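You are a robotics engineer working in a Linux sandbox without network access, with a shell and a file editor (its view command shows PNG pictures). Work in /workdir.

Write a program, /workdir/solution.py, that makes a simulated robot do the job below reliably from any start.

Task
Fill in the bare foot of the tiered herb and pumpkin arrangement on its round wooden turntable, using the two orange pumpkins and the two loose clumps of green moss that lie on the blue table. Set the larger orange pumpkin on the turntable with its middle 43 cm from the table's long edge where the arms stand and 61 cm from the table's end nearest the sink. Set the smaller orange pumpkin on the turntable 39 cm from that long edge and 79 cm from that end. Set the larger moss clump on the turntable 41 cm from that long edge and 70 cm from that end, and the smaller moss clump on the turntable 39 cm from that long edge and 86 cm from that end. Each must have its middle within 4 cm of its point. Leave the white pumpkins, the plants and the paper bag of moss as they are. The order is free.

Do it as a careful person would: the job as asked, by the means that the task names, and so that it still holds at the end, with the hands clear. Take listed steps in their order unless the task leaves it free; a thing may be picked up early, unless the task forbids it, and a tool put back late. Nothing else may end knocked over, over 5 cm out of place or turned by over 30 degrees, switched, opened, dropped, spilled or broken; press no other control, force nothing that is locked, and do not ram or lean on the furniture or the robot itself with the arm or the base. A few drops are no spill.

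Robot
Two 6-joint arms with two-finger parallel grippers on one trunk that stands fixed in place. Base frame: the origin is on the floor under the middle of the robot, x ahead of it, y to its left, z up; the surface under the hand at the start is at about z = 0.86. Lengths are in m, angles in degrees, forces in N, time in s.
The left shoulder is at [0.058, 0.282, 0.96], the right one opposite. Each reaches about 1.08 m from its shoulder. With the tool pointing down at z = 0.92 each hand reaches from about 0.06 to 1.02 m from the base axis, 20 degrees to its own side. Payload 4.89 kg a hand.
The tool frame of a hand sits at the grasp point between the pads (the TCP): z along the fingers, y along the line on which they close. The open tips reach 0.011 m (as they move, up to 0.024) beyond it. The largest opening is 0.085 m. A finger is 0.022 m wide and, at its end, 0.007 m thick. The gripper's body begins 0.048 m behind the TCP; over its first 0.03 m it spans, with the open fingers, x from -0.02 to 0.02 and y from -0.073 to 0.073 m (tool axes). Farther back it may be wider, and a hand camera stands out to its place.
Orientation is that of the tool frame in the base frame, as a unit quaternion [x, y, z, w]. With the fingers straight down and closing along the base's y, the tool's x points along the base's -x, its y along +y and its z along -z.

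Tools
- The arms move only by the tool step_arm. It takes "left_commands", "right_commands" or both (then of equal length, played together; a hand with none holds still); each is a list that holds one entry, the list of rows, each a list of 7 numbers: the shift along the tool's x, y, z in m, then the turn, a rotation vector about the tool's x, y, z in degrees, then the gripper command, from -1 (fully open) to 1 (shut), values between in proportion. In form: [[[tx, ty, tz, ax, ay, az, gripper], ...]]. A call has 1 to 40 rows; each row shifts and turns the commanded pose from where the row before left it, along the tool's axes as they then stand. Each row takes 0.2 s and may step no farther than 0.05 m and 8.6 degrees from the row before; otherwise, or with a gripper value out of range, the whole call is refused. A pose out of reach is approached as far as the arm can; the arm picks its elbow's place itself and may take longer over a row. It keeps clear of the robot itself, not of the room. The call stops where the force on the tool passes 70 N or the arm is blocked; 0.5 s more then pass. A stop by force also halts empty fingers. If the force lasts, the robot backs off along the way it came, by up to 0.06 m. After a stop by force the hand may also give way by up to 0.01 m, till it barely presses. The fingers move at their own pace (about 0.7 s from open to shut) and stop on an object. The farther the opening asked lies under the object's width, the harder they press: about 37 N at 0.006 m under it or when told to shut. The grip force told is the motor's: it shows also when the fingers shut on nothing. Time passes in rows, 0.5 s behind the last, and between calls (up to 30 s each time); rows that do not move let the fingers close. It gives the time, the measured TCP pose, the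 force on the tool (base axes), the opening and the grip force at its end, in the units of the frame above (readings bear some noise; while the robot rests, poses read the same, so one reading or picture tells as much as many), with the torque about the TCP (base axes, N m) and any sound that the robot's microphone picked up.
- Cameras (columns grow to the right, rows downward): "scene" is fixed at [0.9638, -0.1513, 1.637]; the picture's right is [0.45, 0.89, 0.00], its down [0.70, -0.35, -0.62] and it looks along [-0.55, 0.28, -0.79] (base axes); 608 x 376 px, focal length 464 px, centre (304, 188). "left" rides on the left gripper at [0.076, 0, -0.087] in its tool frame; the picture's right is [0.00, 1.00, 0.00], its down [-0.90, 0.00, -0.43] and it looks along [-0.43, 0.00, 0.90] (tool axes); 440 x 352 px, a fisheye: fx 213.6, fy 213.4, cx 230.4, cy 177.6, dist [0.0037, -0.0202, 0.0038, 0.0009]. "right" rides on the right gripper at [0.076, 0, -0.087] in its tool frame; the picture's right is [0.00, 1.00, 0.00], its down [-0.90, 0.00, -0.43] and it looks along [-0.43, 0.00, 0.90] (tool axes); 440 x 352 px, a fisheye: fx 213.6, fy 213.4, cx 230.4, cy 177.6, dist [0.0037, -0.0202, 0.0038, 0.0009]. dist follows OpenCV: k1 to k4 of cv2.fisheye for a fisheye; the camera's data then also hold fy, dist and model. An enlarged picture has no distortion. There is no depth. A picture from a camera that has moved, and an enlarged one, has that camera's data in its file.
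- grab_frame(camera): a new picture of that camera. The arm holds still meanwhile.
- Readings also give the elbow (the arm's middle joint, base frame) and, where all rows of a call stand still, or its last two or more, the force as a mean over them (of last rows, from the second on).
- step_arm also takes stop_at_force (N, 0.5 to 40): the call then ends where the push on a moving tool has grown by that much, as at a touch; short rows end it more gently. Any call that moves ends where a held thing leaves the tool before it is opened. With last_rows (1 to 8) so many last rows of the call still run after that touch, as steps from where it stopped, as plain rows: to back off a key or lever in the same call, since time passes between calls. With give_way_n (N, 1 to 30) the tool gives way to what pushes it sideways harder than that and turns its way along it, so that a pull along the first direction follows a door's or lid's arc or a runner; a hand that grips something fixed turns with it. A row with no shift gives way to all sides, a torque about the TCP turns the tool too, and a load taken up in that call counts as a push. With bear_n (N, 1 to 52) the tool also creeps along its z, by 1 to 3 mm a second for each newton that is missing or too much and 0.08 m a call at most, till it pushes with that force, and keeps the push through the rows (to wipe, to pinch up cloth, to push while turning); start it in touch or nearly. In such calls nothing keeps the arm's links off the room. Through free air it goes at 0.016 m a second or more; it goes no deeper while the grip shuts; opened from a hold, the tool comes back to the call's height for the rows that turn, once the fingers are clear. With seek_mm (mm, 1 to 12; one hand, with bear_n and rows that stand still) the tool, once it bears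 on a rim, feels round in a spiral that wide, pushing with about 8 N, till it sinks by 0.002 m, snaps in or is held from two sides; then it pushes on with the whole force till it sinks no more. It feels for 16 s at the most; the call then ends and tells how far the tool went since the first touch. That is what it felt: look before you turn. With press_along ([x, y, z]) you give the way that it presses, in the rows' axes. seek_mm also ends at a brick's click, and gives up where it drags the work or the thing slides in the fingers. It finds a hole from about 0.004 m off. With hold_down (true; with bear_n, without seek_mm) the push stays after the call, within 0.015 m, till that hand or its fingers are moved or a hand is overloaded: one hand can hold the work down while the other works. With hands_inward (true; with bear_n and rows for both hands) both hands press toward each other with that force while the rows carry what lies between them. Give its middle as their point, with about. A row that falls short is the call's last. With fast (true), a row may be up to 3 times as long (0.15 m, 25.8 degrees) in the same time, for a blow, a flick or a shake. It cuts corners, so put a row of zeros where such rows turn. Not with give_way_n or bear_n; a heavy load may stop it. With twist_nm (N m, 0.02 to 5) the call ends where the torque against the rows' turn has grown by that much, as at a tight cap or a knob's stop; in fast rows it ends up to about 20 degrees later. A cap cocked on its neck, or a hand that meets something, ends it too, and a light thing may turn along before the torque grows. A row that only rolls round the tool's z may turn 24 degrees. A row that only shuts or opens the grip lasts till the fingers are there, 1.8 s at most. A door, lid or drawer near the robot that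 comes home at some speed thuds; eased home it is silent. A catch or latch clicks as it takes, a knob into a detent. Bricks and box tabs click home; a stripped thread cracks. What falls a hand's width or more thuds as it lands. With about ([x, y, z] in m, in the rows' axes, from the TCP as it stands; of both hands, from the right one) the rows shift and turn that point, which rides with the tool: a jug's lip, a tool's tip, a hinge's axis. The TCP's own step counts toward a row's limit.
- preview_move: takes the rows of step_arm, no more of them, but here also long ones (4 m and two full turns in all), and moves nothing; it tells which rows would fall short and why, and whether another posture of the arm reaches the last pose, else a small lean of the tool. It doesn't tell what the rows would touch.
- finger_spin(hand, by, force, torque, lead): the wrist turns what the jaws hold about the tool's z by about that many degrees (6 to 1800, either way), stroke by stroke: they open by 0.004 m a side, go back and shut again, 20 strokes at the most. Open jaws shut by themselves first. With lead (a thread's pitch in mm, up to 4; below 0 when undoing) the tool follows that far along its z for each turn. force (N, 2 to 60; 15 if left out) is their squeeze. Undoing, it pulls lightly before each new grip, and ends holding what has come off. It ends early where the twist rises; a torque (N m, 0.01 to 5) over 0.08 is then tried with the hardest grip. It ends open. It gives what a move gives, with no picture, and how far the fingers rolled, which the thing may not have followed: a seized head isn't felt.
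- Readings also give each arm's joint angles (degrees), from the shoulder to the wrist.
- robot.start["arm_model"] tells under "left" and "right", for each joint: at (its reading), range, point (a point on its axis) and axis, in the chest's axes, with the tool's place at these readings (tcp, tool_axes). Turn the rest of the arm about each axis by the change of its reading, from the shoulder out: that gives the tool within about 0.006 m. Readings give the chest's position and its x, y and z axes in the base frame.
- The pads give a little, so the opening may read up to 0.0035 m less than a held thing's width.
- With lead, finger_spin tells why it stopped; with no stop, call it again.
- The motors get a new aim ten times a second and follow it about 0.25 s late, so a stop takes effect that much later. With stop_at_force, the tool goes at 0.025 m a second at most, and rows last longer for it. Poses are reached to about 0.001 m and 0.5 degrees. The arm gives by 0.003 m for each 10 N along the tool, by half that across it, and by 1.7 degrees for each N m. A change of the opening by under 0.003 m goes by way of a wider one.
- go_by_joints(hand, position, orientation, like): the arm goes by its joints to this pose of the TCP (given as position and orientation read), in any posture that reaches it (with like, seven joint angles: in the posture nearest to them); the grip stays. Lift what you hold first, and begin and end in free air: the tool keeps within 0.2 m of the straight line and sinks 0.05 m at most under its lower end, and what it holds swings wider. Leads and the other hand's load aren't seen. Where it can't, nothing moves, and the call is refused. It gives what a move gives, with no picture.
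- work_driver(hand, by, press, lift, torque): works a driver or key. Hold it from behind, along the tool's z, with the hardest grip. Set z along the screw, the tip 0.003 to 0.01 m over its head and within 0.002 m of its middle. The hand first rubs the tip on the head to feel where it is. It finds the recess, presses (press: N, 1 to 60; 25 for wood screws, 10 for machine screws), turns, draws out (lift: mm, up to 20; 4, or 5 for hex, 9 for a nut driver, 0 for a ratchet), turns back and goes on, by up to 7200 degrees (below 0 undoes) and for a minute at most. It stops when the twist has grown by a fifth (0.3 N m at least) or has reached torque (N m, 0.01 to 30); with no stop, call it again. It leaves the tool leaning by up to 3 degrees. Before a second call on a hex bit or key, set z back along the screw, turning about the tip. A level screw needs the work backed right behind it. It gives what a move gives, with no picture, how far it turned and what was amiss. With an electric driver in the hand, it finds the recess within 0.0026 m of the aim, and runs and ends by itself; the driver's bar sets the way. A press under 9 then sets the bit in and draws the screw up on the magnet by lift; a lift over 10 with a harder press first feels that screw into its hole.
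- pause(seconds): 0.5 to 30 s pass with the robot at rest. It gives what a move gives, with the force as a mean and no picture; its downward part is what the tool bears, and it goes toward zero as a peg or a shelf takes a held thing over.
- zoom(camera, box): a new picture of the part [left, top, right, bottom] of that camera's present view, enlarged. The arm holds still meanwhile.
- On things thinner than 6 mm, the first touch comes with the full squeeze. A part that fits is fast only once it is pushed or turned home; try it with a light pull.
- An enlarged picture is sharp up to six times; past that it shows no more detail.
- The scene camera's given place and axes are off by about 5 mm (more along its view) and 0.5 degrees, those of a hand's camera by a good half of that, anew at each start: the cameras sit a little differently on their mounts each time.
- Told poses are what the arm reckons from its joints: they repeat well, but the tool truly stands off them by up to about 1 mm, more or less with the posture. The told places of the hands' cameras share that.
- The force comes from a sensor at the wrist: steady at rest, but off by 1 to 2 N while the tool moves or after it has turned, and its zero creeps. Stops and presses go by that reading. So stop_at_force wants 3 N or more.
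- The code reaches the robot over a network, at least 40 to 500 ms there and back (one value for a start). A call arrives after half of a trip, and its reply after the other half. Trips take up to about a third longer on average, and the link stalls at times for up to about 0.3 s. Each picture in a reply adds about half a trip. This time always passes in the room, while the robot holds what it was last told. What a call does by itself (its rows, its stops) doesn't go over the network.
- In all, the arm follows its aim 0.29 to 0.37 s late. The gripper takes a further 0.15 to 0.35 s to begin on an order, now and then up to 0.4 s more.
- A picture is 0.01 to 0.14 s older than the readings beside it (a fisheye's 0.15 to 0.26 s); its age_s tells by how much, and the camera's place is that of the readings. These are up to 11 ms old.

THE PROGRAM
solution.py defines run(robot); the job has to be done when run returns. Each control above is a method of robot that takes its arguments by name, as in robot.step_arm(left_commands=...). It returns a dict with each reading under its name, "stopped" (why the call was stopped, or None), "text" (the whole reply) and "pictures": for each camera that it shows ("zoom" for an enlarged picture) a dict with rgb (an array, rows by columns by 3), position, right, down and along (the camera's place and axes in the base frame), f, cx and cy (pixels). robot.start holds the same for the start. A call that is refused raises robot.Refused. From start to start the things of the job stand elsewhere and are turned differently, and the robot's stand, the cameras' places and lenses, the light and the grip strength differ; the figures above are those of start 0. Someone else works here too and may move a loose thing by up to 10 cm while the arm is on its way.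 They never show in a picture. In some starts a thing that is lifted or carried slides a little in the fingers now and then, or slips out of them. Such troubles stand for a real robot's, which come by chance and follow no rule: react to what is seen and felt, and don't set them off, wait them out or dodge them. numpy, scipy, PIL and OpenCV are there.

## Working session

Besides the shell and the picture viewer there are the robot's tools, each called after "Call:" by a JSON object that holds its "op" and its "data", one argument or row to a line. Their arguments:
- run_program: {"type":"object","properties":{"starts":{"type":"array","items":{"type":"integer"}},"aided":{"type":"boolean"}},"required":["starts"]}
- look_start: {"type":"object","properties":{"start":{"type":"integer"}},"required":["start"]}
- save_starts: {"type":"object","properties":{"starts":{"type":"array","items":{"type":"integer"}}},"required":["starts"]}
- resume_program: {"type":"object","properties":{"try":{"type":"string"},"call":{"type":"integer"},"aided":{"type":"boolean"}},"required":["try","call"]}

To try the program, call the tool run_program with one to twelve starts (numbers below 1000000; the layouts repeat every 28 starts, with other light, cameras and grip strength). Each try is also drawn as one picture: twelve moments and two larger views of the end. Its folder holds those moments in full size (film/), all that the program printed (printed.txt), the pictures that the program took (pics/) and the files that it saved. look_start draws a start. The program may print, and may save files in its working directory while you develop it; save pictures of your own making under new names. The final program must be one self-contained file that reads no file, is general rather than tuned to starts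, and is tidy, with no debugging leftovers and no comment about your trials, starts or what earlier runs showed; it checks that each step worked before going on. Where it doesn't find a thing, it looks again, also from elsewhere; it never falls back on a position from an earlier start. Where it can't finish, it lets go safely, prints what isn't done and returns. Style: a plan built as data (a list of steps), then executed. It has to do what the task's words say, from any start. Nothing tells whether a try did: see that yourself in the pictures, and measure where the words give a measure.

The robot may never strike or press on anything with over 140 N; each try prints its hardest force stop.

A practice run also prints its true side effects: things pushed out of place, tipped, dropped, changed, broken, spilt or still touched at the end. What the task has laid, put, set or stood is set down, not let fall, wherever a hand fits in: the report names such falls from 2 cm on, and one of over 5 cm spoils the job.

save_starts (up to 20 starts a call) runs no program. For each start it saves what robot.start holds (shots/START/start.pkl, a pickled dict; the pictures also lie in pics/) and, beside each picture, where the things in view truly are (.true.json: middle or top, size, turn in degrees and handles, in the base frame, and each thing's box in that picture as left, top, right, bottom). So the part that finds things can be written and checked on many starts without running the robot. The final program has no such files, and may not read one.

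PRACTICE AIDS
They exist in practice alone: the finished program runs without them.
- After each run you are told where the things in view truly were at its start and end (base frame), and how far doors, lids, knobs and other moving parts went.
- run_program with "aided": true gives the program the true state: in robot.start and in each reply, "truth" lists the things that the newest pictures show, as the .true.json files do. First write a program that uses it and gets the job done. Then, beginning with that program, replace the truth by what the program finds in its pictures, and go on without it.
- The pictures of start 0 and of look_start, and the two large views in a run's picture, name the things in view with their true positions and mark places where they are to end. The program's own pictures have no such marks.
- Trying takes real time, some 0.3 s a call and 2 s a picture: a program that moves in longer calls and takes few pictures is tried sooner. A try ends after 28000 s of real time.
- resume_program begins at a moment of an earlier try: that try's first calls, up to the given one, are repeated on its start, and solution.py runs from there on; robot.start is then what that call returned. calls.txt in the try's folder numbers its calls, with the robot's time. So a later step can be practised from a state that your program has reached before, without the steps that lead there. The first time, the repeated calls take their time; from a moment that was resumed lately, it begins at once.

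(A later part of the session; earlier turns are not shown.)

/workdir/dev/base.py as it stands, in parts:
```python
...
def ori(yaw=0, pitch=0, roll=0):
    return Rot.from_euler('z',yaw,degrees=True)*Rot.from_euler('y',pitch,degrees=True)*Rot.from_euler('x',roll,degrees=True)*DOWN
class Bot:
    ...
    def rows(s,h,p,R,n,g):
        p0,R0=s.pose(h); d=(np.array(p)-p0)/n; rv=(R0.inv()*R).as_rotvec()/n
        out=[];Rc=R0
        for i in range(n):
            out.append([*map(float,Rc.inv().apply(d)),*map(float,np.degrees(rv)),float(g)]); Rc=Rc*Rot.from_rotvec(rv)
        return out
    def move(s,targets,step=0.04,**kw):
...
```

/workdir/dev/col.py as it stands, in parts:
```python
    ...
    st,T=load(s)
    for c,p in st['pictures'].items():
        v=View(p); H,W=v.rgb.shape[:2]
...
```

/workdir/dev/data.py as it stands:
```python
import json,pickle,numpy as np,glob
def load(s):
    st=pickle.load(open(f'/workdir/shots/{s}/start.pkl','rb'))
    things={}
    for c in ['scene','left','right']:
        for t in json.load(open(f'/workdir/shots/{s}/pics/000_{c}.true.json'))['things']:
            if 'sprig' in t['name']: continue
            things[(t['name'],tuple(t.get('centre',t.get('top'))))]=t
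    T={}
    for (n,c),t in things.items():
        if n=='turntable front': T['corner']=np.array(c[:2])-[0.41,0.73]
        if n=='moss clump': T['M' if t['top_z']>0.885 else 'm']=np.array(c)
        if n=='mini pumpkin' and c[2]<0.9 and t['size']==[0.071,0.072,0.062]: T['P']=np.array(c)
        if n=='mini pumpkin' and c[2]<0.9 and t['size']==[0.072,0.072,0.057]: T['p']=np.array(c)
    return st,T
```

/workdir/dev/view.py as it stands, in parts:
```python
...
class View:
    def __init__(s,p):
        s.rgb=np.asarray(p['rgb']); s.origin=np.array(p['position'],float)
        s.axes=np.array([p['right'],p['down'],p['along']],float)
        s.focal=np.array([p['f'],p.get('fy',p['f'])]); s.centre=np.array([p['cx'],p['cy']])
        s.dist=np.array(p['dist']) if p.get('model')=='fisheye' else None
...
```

```bash
cd /workdir; cat > dev/perc.py <<'E'
import numpy as np, cv2
from dataclasses import dataclass
TABLE_Z=0.86
@dataclass(frozen=True)
class Kind:
    name: str
    hue: tuple
    saturation: float
    width: tuple
    middle: float
PUMPKIN=Kind('pumpkin',(8,42),0.62,(0.055,0.092),0.026)
MOSS=Kind('moss',(48,92),0.62,(0.022,0.068),0.013)

class View:
    def __init__(self, picture):
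        self.rgb = np.ascontiguousarray(picture["rgb"], dtype=np.uint8)
        self.origin = np.array(picture["position"], float)
        self.axes = np.array([picture["right"], picture["down"], picture["along"]], float)
        self.focal = np.array([picture["f"], picture.get("fy", picture["f"])], float)
        self.centre = np.array([picture["cx"], picture["cy"]], float)
        self.fisheye = picture.get("model") == "fisheye"
        self.angles = np.linspace(0.0, 1.45, 600)
        if self.fisheye:
            self.radii = self.angles * np.polyval([*picture["dist"][::-1], 1.0], self.angles ** 2)
        else:
            self.radii = np.tan(self.angles)
    def project(self, points):
        q = (np.asarray(points, float) - self.origin) @ self.axes.T
        off = np.maximum(np.hypot(q[..., 0], q[..., 1]), 1e-9)
        radius = np.interp(np.arctan2(off, q[..., 2]), self.angles, self.radii)
        return q[..., :2] * (radius / off)[..., None] * self.focal + self.centre
    def rays(self, pixels):
        q = (np.asarray(pixels, float) - self.centre) / self.focal
        radius = np.maximum(np.hypot(q[..., 0], q[..., 1]), 1e-9)
        angle = np.interp(radius, self.radii, self.angles)
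        side = q * (np.sin(angle) / radius)[..., None]
        return np.concatenate([side, np.cos(angle)[..., None]], -1) @ self.axes
    def clear(self,px):
        h,w=self.rgb.shape[:2]
        u,v=px[...,0],px[...,1]
        ok=(u>=1)&(u<=w-2)&(v>=1)&(v<=h-2)
        if self.fisheye:
            ok&=(np.linalg.norm((px-self.centre)/self.focal,axis=-1)<1.02)&(v<self.centre[1]+0.1*self.focal[1])
        return ok
    def plan(self,xs,ys,z):
        grid=np.stack([*np.meshgrid(xs,ys,indexing='ij'),np.full((len(xs),len(ys)),z)],-1)
        px=self.project(grid).astype(np.float32)
        return cv2.remap(self.rgb,px[...,0],px[...,1],cv2.INTER_LINEAR).astype(np.float32),self.clear(px)

def on_plane(origin,rays,z):
    return origin+rays*((z-origin[2])/np.minimum(rays[...,2:],-1e-3))

def blobs(view,kind,floor):
    hsv=cv2.cvtColor(cv2.GaussianBlur(view.rgb.astype(np.float32)/255,(0,0),0.7),cv2.COLOR_RGB2HSV)
    mask=((hsv[...,0]>kind.hue[0])&(hsv[...,0]<kind.hue[1])&(hsv[...,1]>kind.saturation)&(hsv[...,2]>0.09)).astype(np.uint8)
    mask=cv2.morphologyEx(mask,cv2.MORPH_CLOSE,np.ones((3,3),np.uint8))
    mask=cv2.morphologyEx(mask,cv2.MORPH_OPEN,np.ones((3,3),np.uint8))
    out=[]
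    for c in cv2.findContours(mask,cv2.RETR_EXTERNAL,cv2.CHAIN_APPROX_NONE)[0]:
        area=cv2.contourArea(c)
        if area<30: continue
        hull=cv2.convexHull(c); solid=area/cv2.contourArea(hull)
        px=hull[:,0].astype(float)
        mid=px.mean(0); px+=0.5*(px-mid)/np.linalg.norm(px-mid,axis=1,keepdims=True)
        rays=view.rays(px); ax=rays.mean(0); ax/=np.linalg.norm(ax)
        if ax[2]>-0.35: continue
        a=np.cross(ax,[1,0,0]);a/=np.linalg.norm(a); b=np.cross(ax,a)
        flat=(rays@np.c_[a,b]/(rays@ax)[:,None])
        m=cv2.moments((flat*1000).astype(np.float32))
        ray=ax+a*m['m10']/m['m00']/1000+b*m['m01']/m['m00']/1000; ray/=np.linalg.norm(ray)
        ev=4*np.sqrt(np.linalg.eigvalsh(np.array([[m['mu20'],m['mu11']],[m['mu11'],m['mu02']]])/m['m00']))/1000
        p=on_plane(view.origin,ray,floor+kind.middle); rng=np.linalg.norm(p-view.origin)
        inside=np.zeros_like(mask); cv2.drawContours(inside,[c],-1,1,-1)
        sel=(inside>0)&(mask>0)
        out.append(dict(p=p,short=ev[0]*rng,long=ev[1]*rng,solid=solid,whole=bool(view.clear(c[:,0].astype(float)).all()),hue=np.median(hsv[sel][:,0]),sat=np.median(hsv[sel][:,1]),area=area,uv=mid))
    return out

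GRID=0.003
def edge_points(view,axis):
    xs=np.arange(0.08,0.85,GRID); ys=np.arange(-0.95,0.85,GRID)
    rgb,seen=view.plan(xs,ys,TABLE_Z)
    rgb=cv2.GaussianBlur(rgb,(0,0),1.0)
    blue=np.log((rgb[...,2]+5)/(rgb[...,0]+5)); light=rgb.mean(-1)
    core=seen&(light>60)&(np.hypot(xs[:,None]-0.45,ys[None]-view.origin[1]*0.5)<0.3)
    if core.sum()<500: return np.zeros((0,2))
    blue-=np.median(blue[core])
    table=(np.abs(blue)<0.16)&(light>0.45*np.median(light[core]))
    if axis==1: blue,table,seen=blue.T,table.T,seen.T
    k=3
    step=np.roll(blue,-k,0)-np.roll(blue,k,0)
    ahead=np.mean([np.roll(table,-i,0) for i in range(k,k+16)],0)
    behind=np.mean([np.roll(blue,i,0) for i in range(k,k+4)],0)
    ok=np.roll(seen,k+4,0)&np.roll(seen,-k-16,0)&(ahead>0.8)&(behind<-0.1)&(step>0.1)
    ok[:k+4]=ok[-k-16:]=False
    fine=np.roll(blue,-1,0)-np.roll(blue,1,0)
    score=np.where(ok,fine,0)
    j=np.flatnonzero(score.max(0)>0); i=score.argmax(0)[j]
    return np.c_[xs[i],ys[j]] if axis==0 else np.c_[xs[j],ys[i]]

def best_line(points,angles):
    best=(0,None,None)
    for a in angles:
        d=np.sort(points@[np.cos(a),np.sin(a)])
        n=np.searchsorted(d,d+0.012)-np.arange(len(d))
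        if len(n) and n.max()>best[0]:
            i=n.argmax(); best=(n[i],a,np.median(d[i:i+n[i]]))
    return best
E
cat > dev/t1.py <<'E'
import sys; sys.path.insert(0,'dev')
from data import *; from perc import *
np.set_printoptions(precision=4,suppress=True,linewidth=200)
err={};fp=[]
for s in range(100):
    st,T=load(s)
    for c,p in st['pictures'].items():
        v=View(p)
        for kind,keys in((PUMPKIN,'Pp'),(MOSS,'Mm')):
            for b in blobs(v,kind,0.86):
                k=min(keys,key=lambda k:np.linalg.norm(T[k][:2]-b['p'][:2]) if k in T else 9)
                e=b['p'][:2]-T[k][:2]
                if np.linalg.norm(e)<0.03:
                    if b['whole']: err.setdefault((c!='scene',k),[]).append([*e,b['short'],b['long'],b['solid'],b['hue'],b['sat']])
                elif b['whole'] and kind.width[0]<b['long']<kind.width[1] and b['short']>0.55*b['long'] and b['solid']>0.8:
                    fp.append((kind.name,s,c,b['p'][:2]-T['corner'],round(b['long'],3),round(b['solid'],2),round(float(b['hue'])),round(float(b['sat']),2)))
for k,x in sorted(err.items()):
    x=np.array(x); print(k,len(x),' | '.join(' '.join('%.3f'%a for a in np.percentile(x[:,i],[0,5,50,95,100])) for i in range(7)))
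print(len(fp)); 
for f in [f for f in fp if f[0]=='pumpkin'][:12]+[f for f in fp if f[0]=='moss' and f[3][0]<0.6][:15]: print(f)
print('moss fp hue/sat',np.percentile([f[6] for f in fp if f[0]=='moss'],[0,5,50,100]),np.percentile([f[7] for f in fp if f[0]=='moss'],[0,50,95,100]))
E=[]
for s in range(100):
    st,T=load(s)
    for c,p in st['pictures'].items():
        v=View(p)
        for ax in (0,1):
            pts=edge_points(v,ax); n,a,d=best_line(pts,np.radians(np.arange(-15,15.1,0.25)+90*ax))
            if n>40:
                inl=pts[np.abs(pts@[np.cos(a),np.sin(a)]-d)<0.006]
                e=np.mean(inl[:,ax])-T['corner'][ax]
                E.append((c,ax,e,np.degrees(a)-90*ax,n))
                if abs(e)>0.015: print('edge',s,c,ax,n,len(pts),round(e,3),np.degrees(a))
for c in('scene','left','right'):
    for ax in(0,1):
        x=np.array([e[2:] for e in E if e[:2]==(c,ax)])
        if len(x): print(c,ax,len(x),np.percentile(x[:,0],[0,5,50,95,100]),np.percentile(x[:,1],[0,50,100]))
E
time python3 dev/t1.py
```

```text
(False, 'M') 100 -0.012 -0.008 0.002 0.010 0.014 | -0.027 -0.010 -0.000 0.009 0.019 | 0.036 0.039 0.043 0.045 0.046 | 0.042 0.045 0.051 0.054 0.055 | 0.947 0.952 0.962 0.974 0.976 | 61.994 64.200 67.849 71.630 72.375 | 0.818 0.850 0.884 0.918 0.925
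(False, 'P') 100 -0.021 -0.011 -0.001 0.008 0.016 | -0.024 -0.011 0.000 0.010 0.015 | 0.033 0.062 0.067 0.069 0.070 | 0.065 0.068 0.071 0.073 0.074 | 0.839 0.958 0.972 0.979 0.982 | 25.158 25.704 27.185 28.575 30.075 | 0.761 0.780 0.804 0.833 0.840
(False, 'm') 100 -0.022 -0.009 0.002 0.014 0.020 | -0.024 -0.014 -0.000 0.009 0.022 | 0.024 0.026 0.030 0.032 0.033 | 0.027 0.030 0.035 0.039 0.040 | 0.918 0.949 0.966 0.988 0.995 | 63.714 65.838 69.452 73.195 74.172 | 0.834 0.854 0.895 0.921 0.927
(False, 'p') 100 -0.029 -0.011 0.002 0.014 0.021 | -0.022 -0.013 -0.001 0.009 0.013 | 0.055 0.057 0.063 0.069 0.071 | 0.066 0.067 0.071 0.075 0.078 | 0.889 0.934 0.968 0.977 0.986 | 24.987 25.604 26.995 28.490 29.879 | 0.750 0.768 0.789 0.821 0.833
(True, 'M') 139 -0.008 -0.005 -0.001 0.004 0.009 | -0.012 -0.008 -0.000 0.007 0.020 | 0.031 0.034 0.041 0.045 0.047 | 0.037 0.039 0.050 0.054 0.055 | 0.948 0.958 0.970 0.987 1.000 | 56.075 62.756 66.898 71.359 75.361 | 0.880 0.888 0.927 0.946 0.958
(True, 'P') 140 -0.008 -0.006 -0.002 0.003 0.007 | -0.014 -0.006 -0.001 0.004 0.009 | 0.056 0.060 0.068 0.071 0.073 | 0.066 0.068 0.071 0.074 0.075 | 0.911 0.958 0.974 0.982 0.985 | 24.012 25.571 27.284 29.418 31.236 | 0.742 0.765 0.800 0.831 0.861
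(True, 'm') 150 -0.009 -0.005 -0.001 0.004 0.006 | -0.023 -0.013 -0.002 0.003 0.008 | 0.020 0.023 0.031 0.033 0.034 | 0.024 0.027 0.036 0.039 0.040 | 0.950 0.961 0.973 0.992 1.000 | 59.406 64.942 68.341 72.414 79.325 | 0.835 0.877 0.918 0.943 0.949
(True, 'p') 142 -0.010 -0.006 -0.001 0.005 0.008 | -0.018 -0.011 -0.002 0.004 0.012 | 0.057 0.059 0.064 0.068 0.070 | 0.065 0.067 0.070 0.072 0.076 | 0.895 0.937 0.973 0.979 0.984 | 22.615 25.448 27.141 28.964 31.638 | 0.737 0.765 0.793 0.824 0.846
97
('pumpkin', 16, 'scene', array([0.3645, 1.2831]), np.float64(0.057), 0.83, 35, 0.64)
('pumpkin', 34, 'scene', array([0.3614, 1.2934]), np.float64(0.059), 0.81, 34, 0.63)
('pumpkin', 90, 'scene', array([0.3703, 1.2832]), np.float64(0.062), 0.89, 38, 0.63)
('moss', 4, 'scene', array([0.5881, 0.9543]), np.float64(0.024), 0.86, 73, 0.64)
('moss', 4, 'scene', array([0.5813, 1.168 ]), np.float64(0.029), 0.91, 82, 0.72)
('moss', 9, 'scene', array([0.5158, 0.8761]), np.float64(0.028), 0.88, 68, 0.71)
('moss', 9, 'scene', array([0.4477, 1.0475]), np.float64(0.022), 0.86, 79, 0.68)
('moss', 10, 'scene', array([0.481, 0.737]), np.float64(0.036), 0.82, 75, 0.69)
('moss', 13, 'scene', array([0.5844, 1.0341]), np.float64(0.031), 0.81, 73, 0.66)
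('moss', 14, 'scene', array([0.5902, 0.98  ]), np.float64(0.022), 0.88, 80, 0.69)
('moss', 16, 'scene', array([0.5738, 1.2442]), np.float64(0.033), 0.84, 78, 0.72)
('moss', 16, 'scene', array([0.575 , 1.5485]), np.float64(0.03), 0.9, 67, 0.72)
('moss', 17, 'scene', array([0.2975, 1.3172]), np.float64(0.058), 0.93, 75, 0.73)
('moss', 18, 'scene', array([0.521 , 0.7611]), np.float64(0.022), 0.96, 78, 0.68)
('moss', 18, 'scene', array([0.4792, 0.8596]), np.float64(0.024), 0.88, 75, 0.65)
('moss', 18, 'scene', array([0.3048, 1.3193]), np.float64(0.027), 0.95, 71, 0.65)
('moss', 19, 'scene', array([0.4734, 1.1431]), np.float64(0.047), 0.84, 72, 0.7)
('moss', 21, 'scene', array([0.4797, 1.0827]), np.float64(0.041), 0.81, 74, 0.68)
moss fp hue/sat [66. 68. 77. 90.] [0.62   0.685  0.7535 0.77  ]
edge 0 scene 1 47 158 0.601 93.25
edge 0 right 0 43 178 0.186 11.0
edge 1 scene 0 272 439 0.021 -0.25
edge 1 right 0 48 129 0.333 10.0
edge 3 left 0 51 162 0.269 7.0
edge 4 left 0 46 173 0.331 -2.5
edge 6 right 0 61 95 0.34 11.0
edge 6 left 0 52 138 0.347 -10.0
edge 7 left 0 58 132 0.299 14.0
edge 9 right 0 54 120 0.298 6.25
edge 9 left 0 64 141 0.286 4.75
edge 10 right 0 44 64 0.359 10.25
edge 11 scene 0 200 354 0.02 0.25
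edge 14 scene 1 43 159 0.451 82.0
edge 14 left 0 42 139 0.364 -6.25
edge 16 left 0 63 185 0.349 -6.000000000000001
edge 17 scene 1 43 175 0.069 93.5
edge 18 left 0 62 165 0.372 -6.25
edge 21 scene 1 43 196 0.063 98.5
edge 22 scene 0 316 414 0.02 -0.7500000000000001
edge 23 scene 0 267 421 0.02 0.5
edge 23 left 0 51 196 0.066 9.0
edge 24 right 0 42 97 0.25 7.499999999999999
edge 27 scene 0 127 234 0.024 0.7500000000000001
edge 27 right 0 55 163 0.063 -11.0
edge 27 left 0 45 128 0.197 -5.75
edge 28 scene 1 50 220 0.072 85.5
edge 28 left 0 71 244 0.374 -6.25
edge 30 left 0 71 205 0.287 8.75
edge 32 left 0 41 133 0.298 13.75
edge 34 right 0 64 138 0.338 11.75
edge 35 scene 1 47 165 0.531 103.75
edge 35 left 0 65 171 0.278 9.5
edge 36 scene 0 228 385 0.018 -1.0
edge 37 left 0 71 204 0.294 6.75
edge 38 scene 1 50 176 0.065 100.50000000000001
edge 38 left 0 52 176 0.372 -5.75
edge 41 scene 0 260 403 0.016 0.25
edge 41 left 0 51 167 0.28 8.5
edge 42 scene 1 44 202 0.105 100.25
edge 42 left 0 47 169 0.217 -1.25
edge 44 scene 0 55 284 0.293 9.0
edge 44 right 0 60 114 0.328 9.0
edge 44 left 0 53 93 0.281 9.0
edge 45 left 0 49 125 0.192 -6.75
edge 46 scene 0 190 300 0.017 0.7500000000000001
edge 47 left 0 49 122 0.262 6.000000000000001
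edge 48 scene 0 252 405 -0.016 1.0
edge 49 left 0 48 142 0.231 1.5000000000000002
edge 53 scene 1 58 208 -0.023 89.0
edge 54 right 0 52 183 0.369 1.0
edge 55 right 0 46 202 0.296 8.5
edge 56 right 0 44 179 0.332 10.0
edge 56 left 0 63 227 0.366 -6.000000000000001
edge 57 scene 1 43 131 0.441 82.75
edge 57 left 0 51 127 0.378 -5.75
edge 60 scene 0 275 386 0.016 0.7500000000000001
edge 62 right 0 49 117 0.27 8.75
edge 62 left 0 56 136 0.35 -10.25
edge 63 right 0 53 127 0.267 9.5
edge 65 right 0 57 105 0.305 5.25
edge 65 left 0 45 133 0.278 5.25
edge 66 scene 0 196 320 -0.028 1.25
edge 66 scene 1 41 114 0.455 75.0
edge 69 left 0 44 127 0.27 6.5
edge 71 right 1 48 111 -0.017 88.0
edge 71 left 0 45 209 0.371 -6.25
edge 74 scene 0 148 253 0.02 0.7500000000000001
edge 75 left 0 48 144 0.348 -10.0
edge 80 right 0 51 173 0.31 12.000000000000002
edge 81 right 0 50 187 0.303 8.5
edge 82 right 0 65 126 0.349 -4.25
edge 82 left 0 47 128 0.242 3.25
edge 83 right 0 46 107 0.151 14.250000000000002
edge 84 left 0 44 166 0.405 -4.75
edge 86 scene 1 71 174 -0.042 90.5
edge 90 right 0 64 143 0.333 11.25
edge 91 scene 0 56 333 0.322 0.5
edge 91 left 0 72 207 0.366 -6.000000000000001
edge 92 left 0 56 202 0.389 14.999999999999998
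edge 93 left 0 43 143 0.467 7.0
edge 94 scene 1 49 148 0.459 75.0
edge 94 right 0 43 104 0.103 4.5
edge 94 left 0 41 135 0.393 -5.25
edge 95 scene 1 73 192 0.019 89.25
edge 96 scene 1 109 203 -0.02 90.25
edge 97 scene 0 214 369 -0.022 0.25
edge 97 left 0 50 113 0.263 7.250000000000001
edge 99 scene 1 53 200 0.146 96.00000000000001
scene 0 100 [-0.028  -0.0105  0.0033  0.02    0.3218] [-1.    0.25  9.  ]
scene 1 23 [-0.0424 -0.0227  0.0628  0.524   0.6013] [-15.    -0.75  13.75]
left 0 85 [-0.0016 -0.0005  0.0087  0.3773  0.4665] [-10.25  -0.25  15.  ]
right 0 83 [-0.0026 -0.0005  0.0064  0.3378  0.3686] [-11.     0.25  14.25]
right 1 38 [-0.0166 -0.0099 -0.0022  0.0093  0.0101] [-6.75 -2.   -0.75]
real	0m21.778s
user	0m16.664s
sys	0m4.996s
```

```bash
cd /workdir; cat > dev/t2.py <<'E'
import sys; sys.path.insert(0,'dev')
from data import *; from perc import *
from PIL import Image
np.set_printoptions(precision=4,suppress=True,linewidth=200)
o=pickle.load(open('runs/004_start0/explore.pkl','rb'))
for k in ['righttopz','lefttopz','leftsidez']:
    p=o[k]['zoom']; print(k,p['f'],p.get('fy'),p['cx'],p['cy'])
    for b in blobs(View(p),PUMPKIN,0.86): print('   ',b)
for f in sorted(glob.glob('runs/005_start0/pics/*t.png')):
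    p=json.load(open(f[:-3]+'json')); p['rgb']=np.array(Image.open(f).convert('RGB'))
    for b in blobs(View(p),PUMPKIN,0.86):
        if b['area']>1500: print(f[-13:],np.array(p['position']),b['p'],round(b['short'],4),round(b['long'],4),b['whole'])
E
python3 dev/t2.py
```

```text
righttopz 470.3 None 221.1 500.9
    {'p': array([ 0.4517, -0.0413,  0.886 ]), 'short': np.float64(0.07351734585784225), 'long': np.float64(0.07669409462992066), 'solid': 0.9765710134398837, 'whole': True, 'hue': np.float32(27.097862), 'sat': np.float32(0.8168509), 'area': 26885.0, 'uv': array([232.0577, 265.6731])}
lefttopz 470.3 None 221.1 500.9
    {'p': array([0.4043, 0.2049, 0.886 ]), 'short': np.float64(0.06858154975793548), 'long': np.float64(0.07173840401784647), 'solid': 0.9742470818375287, 'whole': True, 'hue': np.float32(27.269205), 'sat': np.float32(0.82431847), 'area': 22660.5, 'uv': array([221.0192, 278.0577])}
leftsidez 616.6 None 221.3 245.5
    {'p': array([0.3889, 0.2059, 0.886 ]), 'short': np.float64(0.05417566264792698), 'long': np.float64(0.07006482018684962), 'solid': 0.9249340637046054, 'whole': True, 'hue': np.float32(27.72861), 'sat': np.float32(0.8147114), 'area': 27354.0, 'uv': array([222.9107, 349.5179])}
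006_right.png [ 0.5317 -0.2103  1.0866] [ 0.4491 -0.0399  0.886 ] 0.0704 0.0721 False
008_right.png [ 0.4926 -0.2099  1.038 ] [ 0.4531 -0.0459  0.886 ] 0.0566 0.0724 False
024_right.png [ 0.4913 -0.2109  1.0575] [ 0.4492 -0.0383  0.886 ] 0.0715 0.0746 False
/037_left.png [0.4426 0.4004 1.0869] [0.4073 0.2165 0.886 ] 0.0616 0.0661 True
/039_left.png [0.4031 0.4007 1.0366] [0.4038 0.2204 0.886 ] 0.0586 0.0649 False
/055_left.png [0.4027 0.4002 1.0567] [0.4038 0.217  0.886 ] 0.061 0.066 True
068_right.png [ 0.4171 -0.0445  1.0869] [ 0.452  -0.0421  0.886 ] 0.0731 0.0759 True
070_right.png [ 0.3767 -0.0441  1.0374] [ 0.4509 -0.0436  0.886 ] 0.0736 0.0771 False
074_right.png [ 0.3777 -0.0443  0.9745] [ 0.4529 -0.0436  0.886 ] 0.0743 0.0827 False
076_right.png [ 0.3776 -0.0444  0.9749] [ 0.4537 -0.0444  0.886 ] 0.0741 0.0871 False
078_right.png [ 0.3769 -0.0442  1.0573] [ 0.526 -0.047  0.886] 0.1445 0.1703 False
081_right.png [ 0.6185 -0.0006  1.0579] [ 0.7633 -0.0012  0.886 ] 0.144 0.1671 False
083_right.png [ 0.6179 -0.0006  1.0256] [ 0.7356 -0.0016  0.886 ] 0.1166 0.1362 False
085_right.png [ 0.6181 -0.0001  1.0255] [ 0.734  -0.0001  0.886 ] 0.1164 0.1291 False
088_right.png [ 0.617  -0.0004  1.117 ] [ 0.7124 -0.001   0.886 ] 0.0929 0.099 False
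/092_left.png [0.3671 0.2043 1.0868] [0.402  0.2042 0.886 ] 0.0671 0.0704 True
/094_left.png [0.3266 0.205  1.0363] [0.3971 0.2059 0.886 ] 0.0641 0.0696 False
/098_left.png [0.3264 0.2047 0.9731] [0.3931 0.2054 0.886 ] 0.0593 0.0678 False
/100_left.png [0.3266 0.2048 0.9742] [0.3944 0.2045 0.886 ] 0.0595 0.0712 False
/102_left.png [0.3272 0.2045 1.0562] [0.4565 0.2032 0.886 ] 0.1141 0.1408 False
/105_left.png [0.5799 0.1798 1.0571] [ 0.7327 -0.0567  0.886 ] 0.0877 0.0956 False
/105_left.png [0.5799 0.1798 1.0571] [0.7108 0.1787 0.886 ] 0.1163 0.1454 False
/107_left.png [0.5792 0.1802 1.0254] [ 0.7452 -0.0757  0.886 ] 0.0917 0.1042 False
/107_left.png [0.5792 0.1802 1.0254] [0.6856 0.1787 0.886 ] 0.0946 0.1171 False
/109_left.png [0.5792 0.1802 1.0254] [ 0.7454 -0.0756  0.886 ] 0.0915 0.1042 False
/109_left.png [0.5792 0.1802 1.0254] [0.6835 0.1822 0.886 ] 0.0943 0.1083 False
/112_left.png [0.5773 0.1796 1.1163] [ 0.7213 -0.0399  0.886 ] 0.0849 0.0881 False
/112_left.png [0.5773 0.1796 1.1163] [0.6708 0.1818 0.886 ] 0.0839 0.0908 True
```

```bash
cd /workdir; cat dev/base.py dev/perc.py > solution.py; cat >> solution.py <<'E'
def run(robot):
    b=Bot(robot)
    b.move({'right':([0.38,-0.38,1.2],ori()),'left':([0.38,0.38,1.2],ori())})
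    for h,sg in (('right',-1),('left',1)):
        for z,yaw in ((0.886,0),(1.0,0),(0.886,60),(0.886,-60),(1.2,0)):
            line=''
            for r in (0.18,0.21,0.24,0.27,0.3,0.76,0.8,0.84,0.86,0.88,0.9):
                a=np.radians(-35*sg); p=[0.06+r*np.cos(a),0.42*sg+r*np.sin(a),z]
                res=robot.preview_move(**{h+'_commands':[b.rows(h,p,ori(yaw),1,-1)]})
                line+=f' {r}:{len(res["text"])}'
                if h=='left' and z==1.0 and r in(0.18,0.3,0.9): print({k:v for k,v in res.items() if k!='pictures'})
            print(h,z,yaw,line)
E
```

```text
(no output)
```

Call:
{"op": "run_program", "data": {
  "starts": [0]
}}

```text
start 0: the program ran to its end; ended at 10 s after 111 calls; force stops 0; side effects: none; picture: runs/009_start0/film.png
truly, at the start (base frame, m): mini pumpkin middle [0.454, -0.044, 0.891], turned 176.0 degrees; turntable front top [0.675, 0.12, 0.91], turned -90.0 degrees; mini pumpkin middle [0.403, 0.204, 0.888], turned -115.0 degrees; moss clump middle [0.569, -0.21, 0.874]; moss clump middle [0.479, 0.4, 0.87]; wire vine sprig middle [0.776, 0.247, 0.962], turned to 0.0 degrees (shut 0.0, open 80.0); wire vine sprig middle [0.813, 0.261, 1.029], turned to 0.0 degrees (shut 0.0, open 80.0); sage sprig middle [0.836, 0.314, 1.16], turned to -0.1 degrees (shut 0.0, open 80.0); wire vine sprig middle [0.791, 0.163, 1.017], turned to 0.0 degrees (shut 0.0, open 80.0); wire vine sprig middle [0.822, 0.264, 1.032], turned to 0.0 degrees (shut 0.0, open 80.0); wire vine sprig middle [0.827, 0.259, 1.028], turned to -0.0 degrees (shut 0.0, open 80.0); mini pumpkin middle [0.66, -0.34, 0.893], turned -27.0 degrees; wire vine sprig middle [0.849, 0.246, 1.124], turned to 0.0 degrees (shut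 0.0, open 80.0); wire vine sprig middle [0.823, 0.169, 1.062], turned to 0.0 degrees (shut 0.0, open 80.0); wire vine sprig middle [0.824, 0.272, 1.01], turned to 0.0 degrees (shut 0.0, open 80.0); sage sprig middle [0.85, 0.301, 1.212], turned to -0.1 degrees (shut 0.0, open 80.0)
truly, at the end (base frame, m): mini pumpkin middle [0.454, -0.044, 0.891], turned 176.0 degrees; turntable front top [0.675, 0.12, 0.91], turned -90.0 degrees; mini pumpkin middle [0.403, 0.204, 0.888], turned -115.0 degrees; moss clump middle [0.569, -0.21, 0.874]; moss clump middle [0.479, 0.4, 0.87]; mini pumpkin middle [0.611, -0.51, 0.893], turned -166.0 degrees; mini pumpkin middle [0.66, -0.34, 0.893], turned -27.0 degrees
truly, parts that move: wire vine sprig turns from 0 (shut) to 80 (open) degrees: 0 at the start, 0 to 0 on the way, 0 at the end; wire vine sprig turns from 0 (shut) to 80 (open) degrees: 0 at the start, 0 to 0 on the way, 0 at the end; sage sprig turns from 0 (shut) to 80 (open) degrees: -0.1 at the start, -0.1 to -0.1 on the way, -0.1 at the end; wire vine sprig turns from 0 (shut) to 80 (open) degrees: 0 at the start, 0 to 0 on the way, 0 at the end; wire vine sprig turns from 0 (shut) to 80 (open) degrees: 0 at the start, 0 to 0 on the way, 0 at the end; wire vine sprig turns from 0 (shut) to 80 (open) degrees: -0 at the start, -0 to -0 on the way, -0 at the end; wire vine sprig turns from 0 (shut) to 80 (open) degrees: 0 at the start, 0 to 0 on the way, 0 at the end; wire vine sprig turns from 0 (shut) to 80 (open) degrees: 0 at the start, 0 to 0 on the way, 0 at the end
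move right [ 0.38 -0.38  1.2 ] -> [0.3802, -0.3804, 1.1999] F [0.4, 0.1, -0.1] w 0.0853 0.1 t 2.1 None []
move left [0.38 0.38 1.2 ] -> [0.3802, 0.3791, 1.2005] F [0.1, 0.2, -0.7] w 0.0853 0.0 t 2.1 None []
right 0.886 0  0.18:242 0.21:242 0.24:21 0.27:21 0.3:21 0.76:21 0.8:21 0.84:21 0.86:21 0.88:21 0.9:21
right 1.0 0  0.18:21 0.21:21 0.24:21 0.27:21 0.3:21 0.76:21 0.8:21 0.84:21 0.86:21 0.88:21 0.9:249
right 0.886 60  0.18:244 0.21:21 0.24:21 0.27:21 0.3:21 0.76:21 0.8:21 0.84:21 0.86:21 0.88:21 0.9:21
right 0.886 -60  0.18:241 0.21:21 0.24:21 0.27:21 0.3:21 0.76:21 0.8:21 0.84:21 0.86:21 0.88:21 0.9:21
right 1.2 0  0.18:21 0.21:21 0.24:21 0.27:21 0.3:21 0.76:21 0.8:249 0.84:248 0.86:249 0.88:168 0.9:169
left 0.886 0  0.18:240 0.21:240 0.24:21 0.27:21 0.3:21 0.76:21 0.8:21 0.84:21 0.86:21 0.88:21 0.9:21
{'stopped': None, 'text': 'every row is in reach', 'every row is in reach': ''}
{'stopped': None, 'text': 'every row is in reach', 'every row is in reach': ''}
{'stopped': None, 'text': 'left hand would fall short: row 1 (row 1: joint 3 at its end (1 is at the shoulder); short by 0.025 m and 0.0 degrees; no clear posture reaches the last pose from here; it does with the tool turned by [0.0, -30.0, 0.0] degrees about the base axes)', 'left hand would fall short': 'row 1 (row 1: joint 3 at its end (1 is at the shoulder); short by 0.025 m and 0.0 degrees; no clear posture reaches the last pose from here; it does with the tool turned by [0.0, -30.0, 0.0] degrees about the base axes)'}
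left 1.0 0  0.18:21 0.21:21 0.24:21 0.27:21 0.3:21 0.76:21 0.8:21 0.84:21 0.86:21 0.88:21 0.9:247
left 0.886 60  0.18:239 0.21:21 0.24:21 0.27:21 0.3:21 0.76:21 0.8:21 0.84:21 0.86:21 0.88:21 0.9:21
left 0.886 -60  0.18:241 0.21:21 0.24:21 0.27:21 0.3:21 0.76:21 0.8:21 0.84:21 0.86:21 0.88:21 0.9:21
left 1.2 0  0.18:21 0.21:21 0.24:21 0.27:21 0.3:21 0.76:21 0.8:247 0.84:246 0.86:249 0.88:167 0.9:167
```

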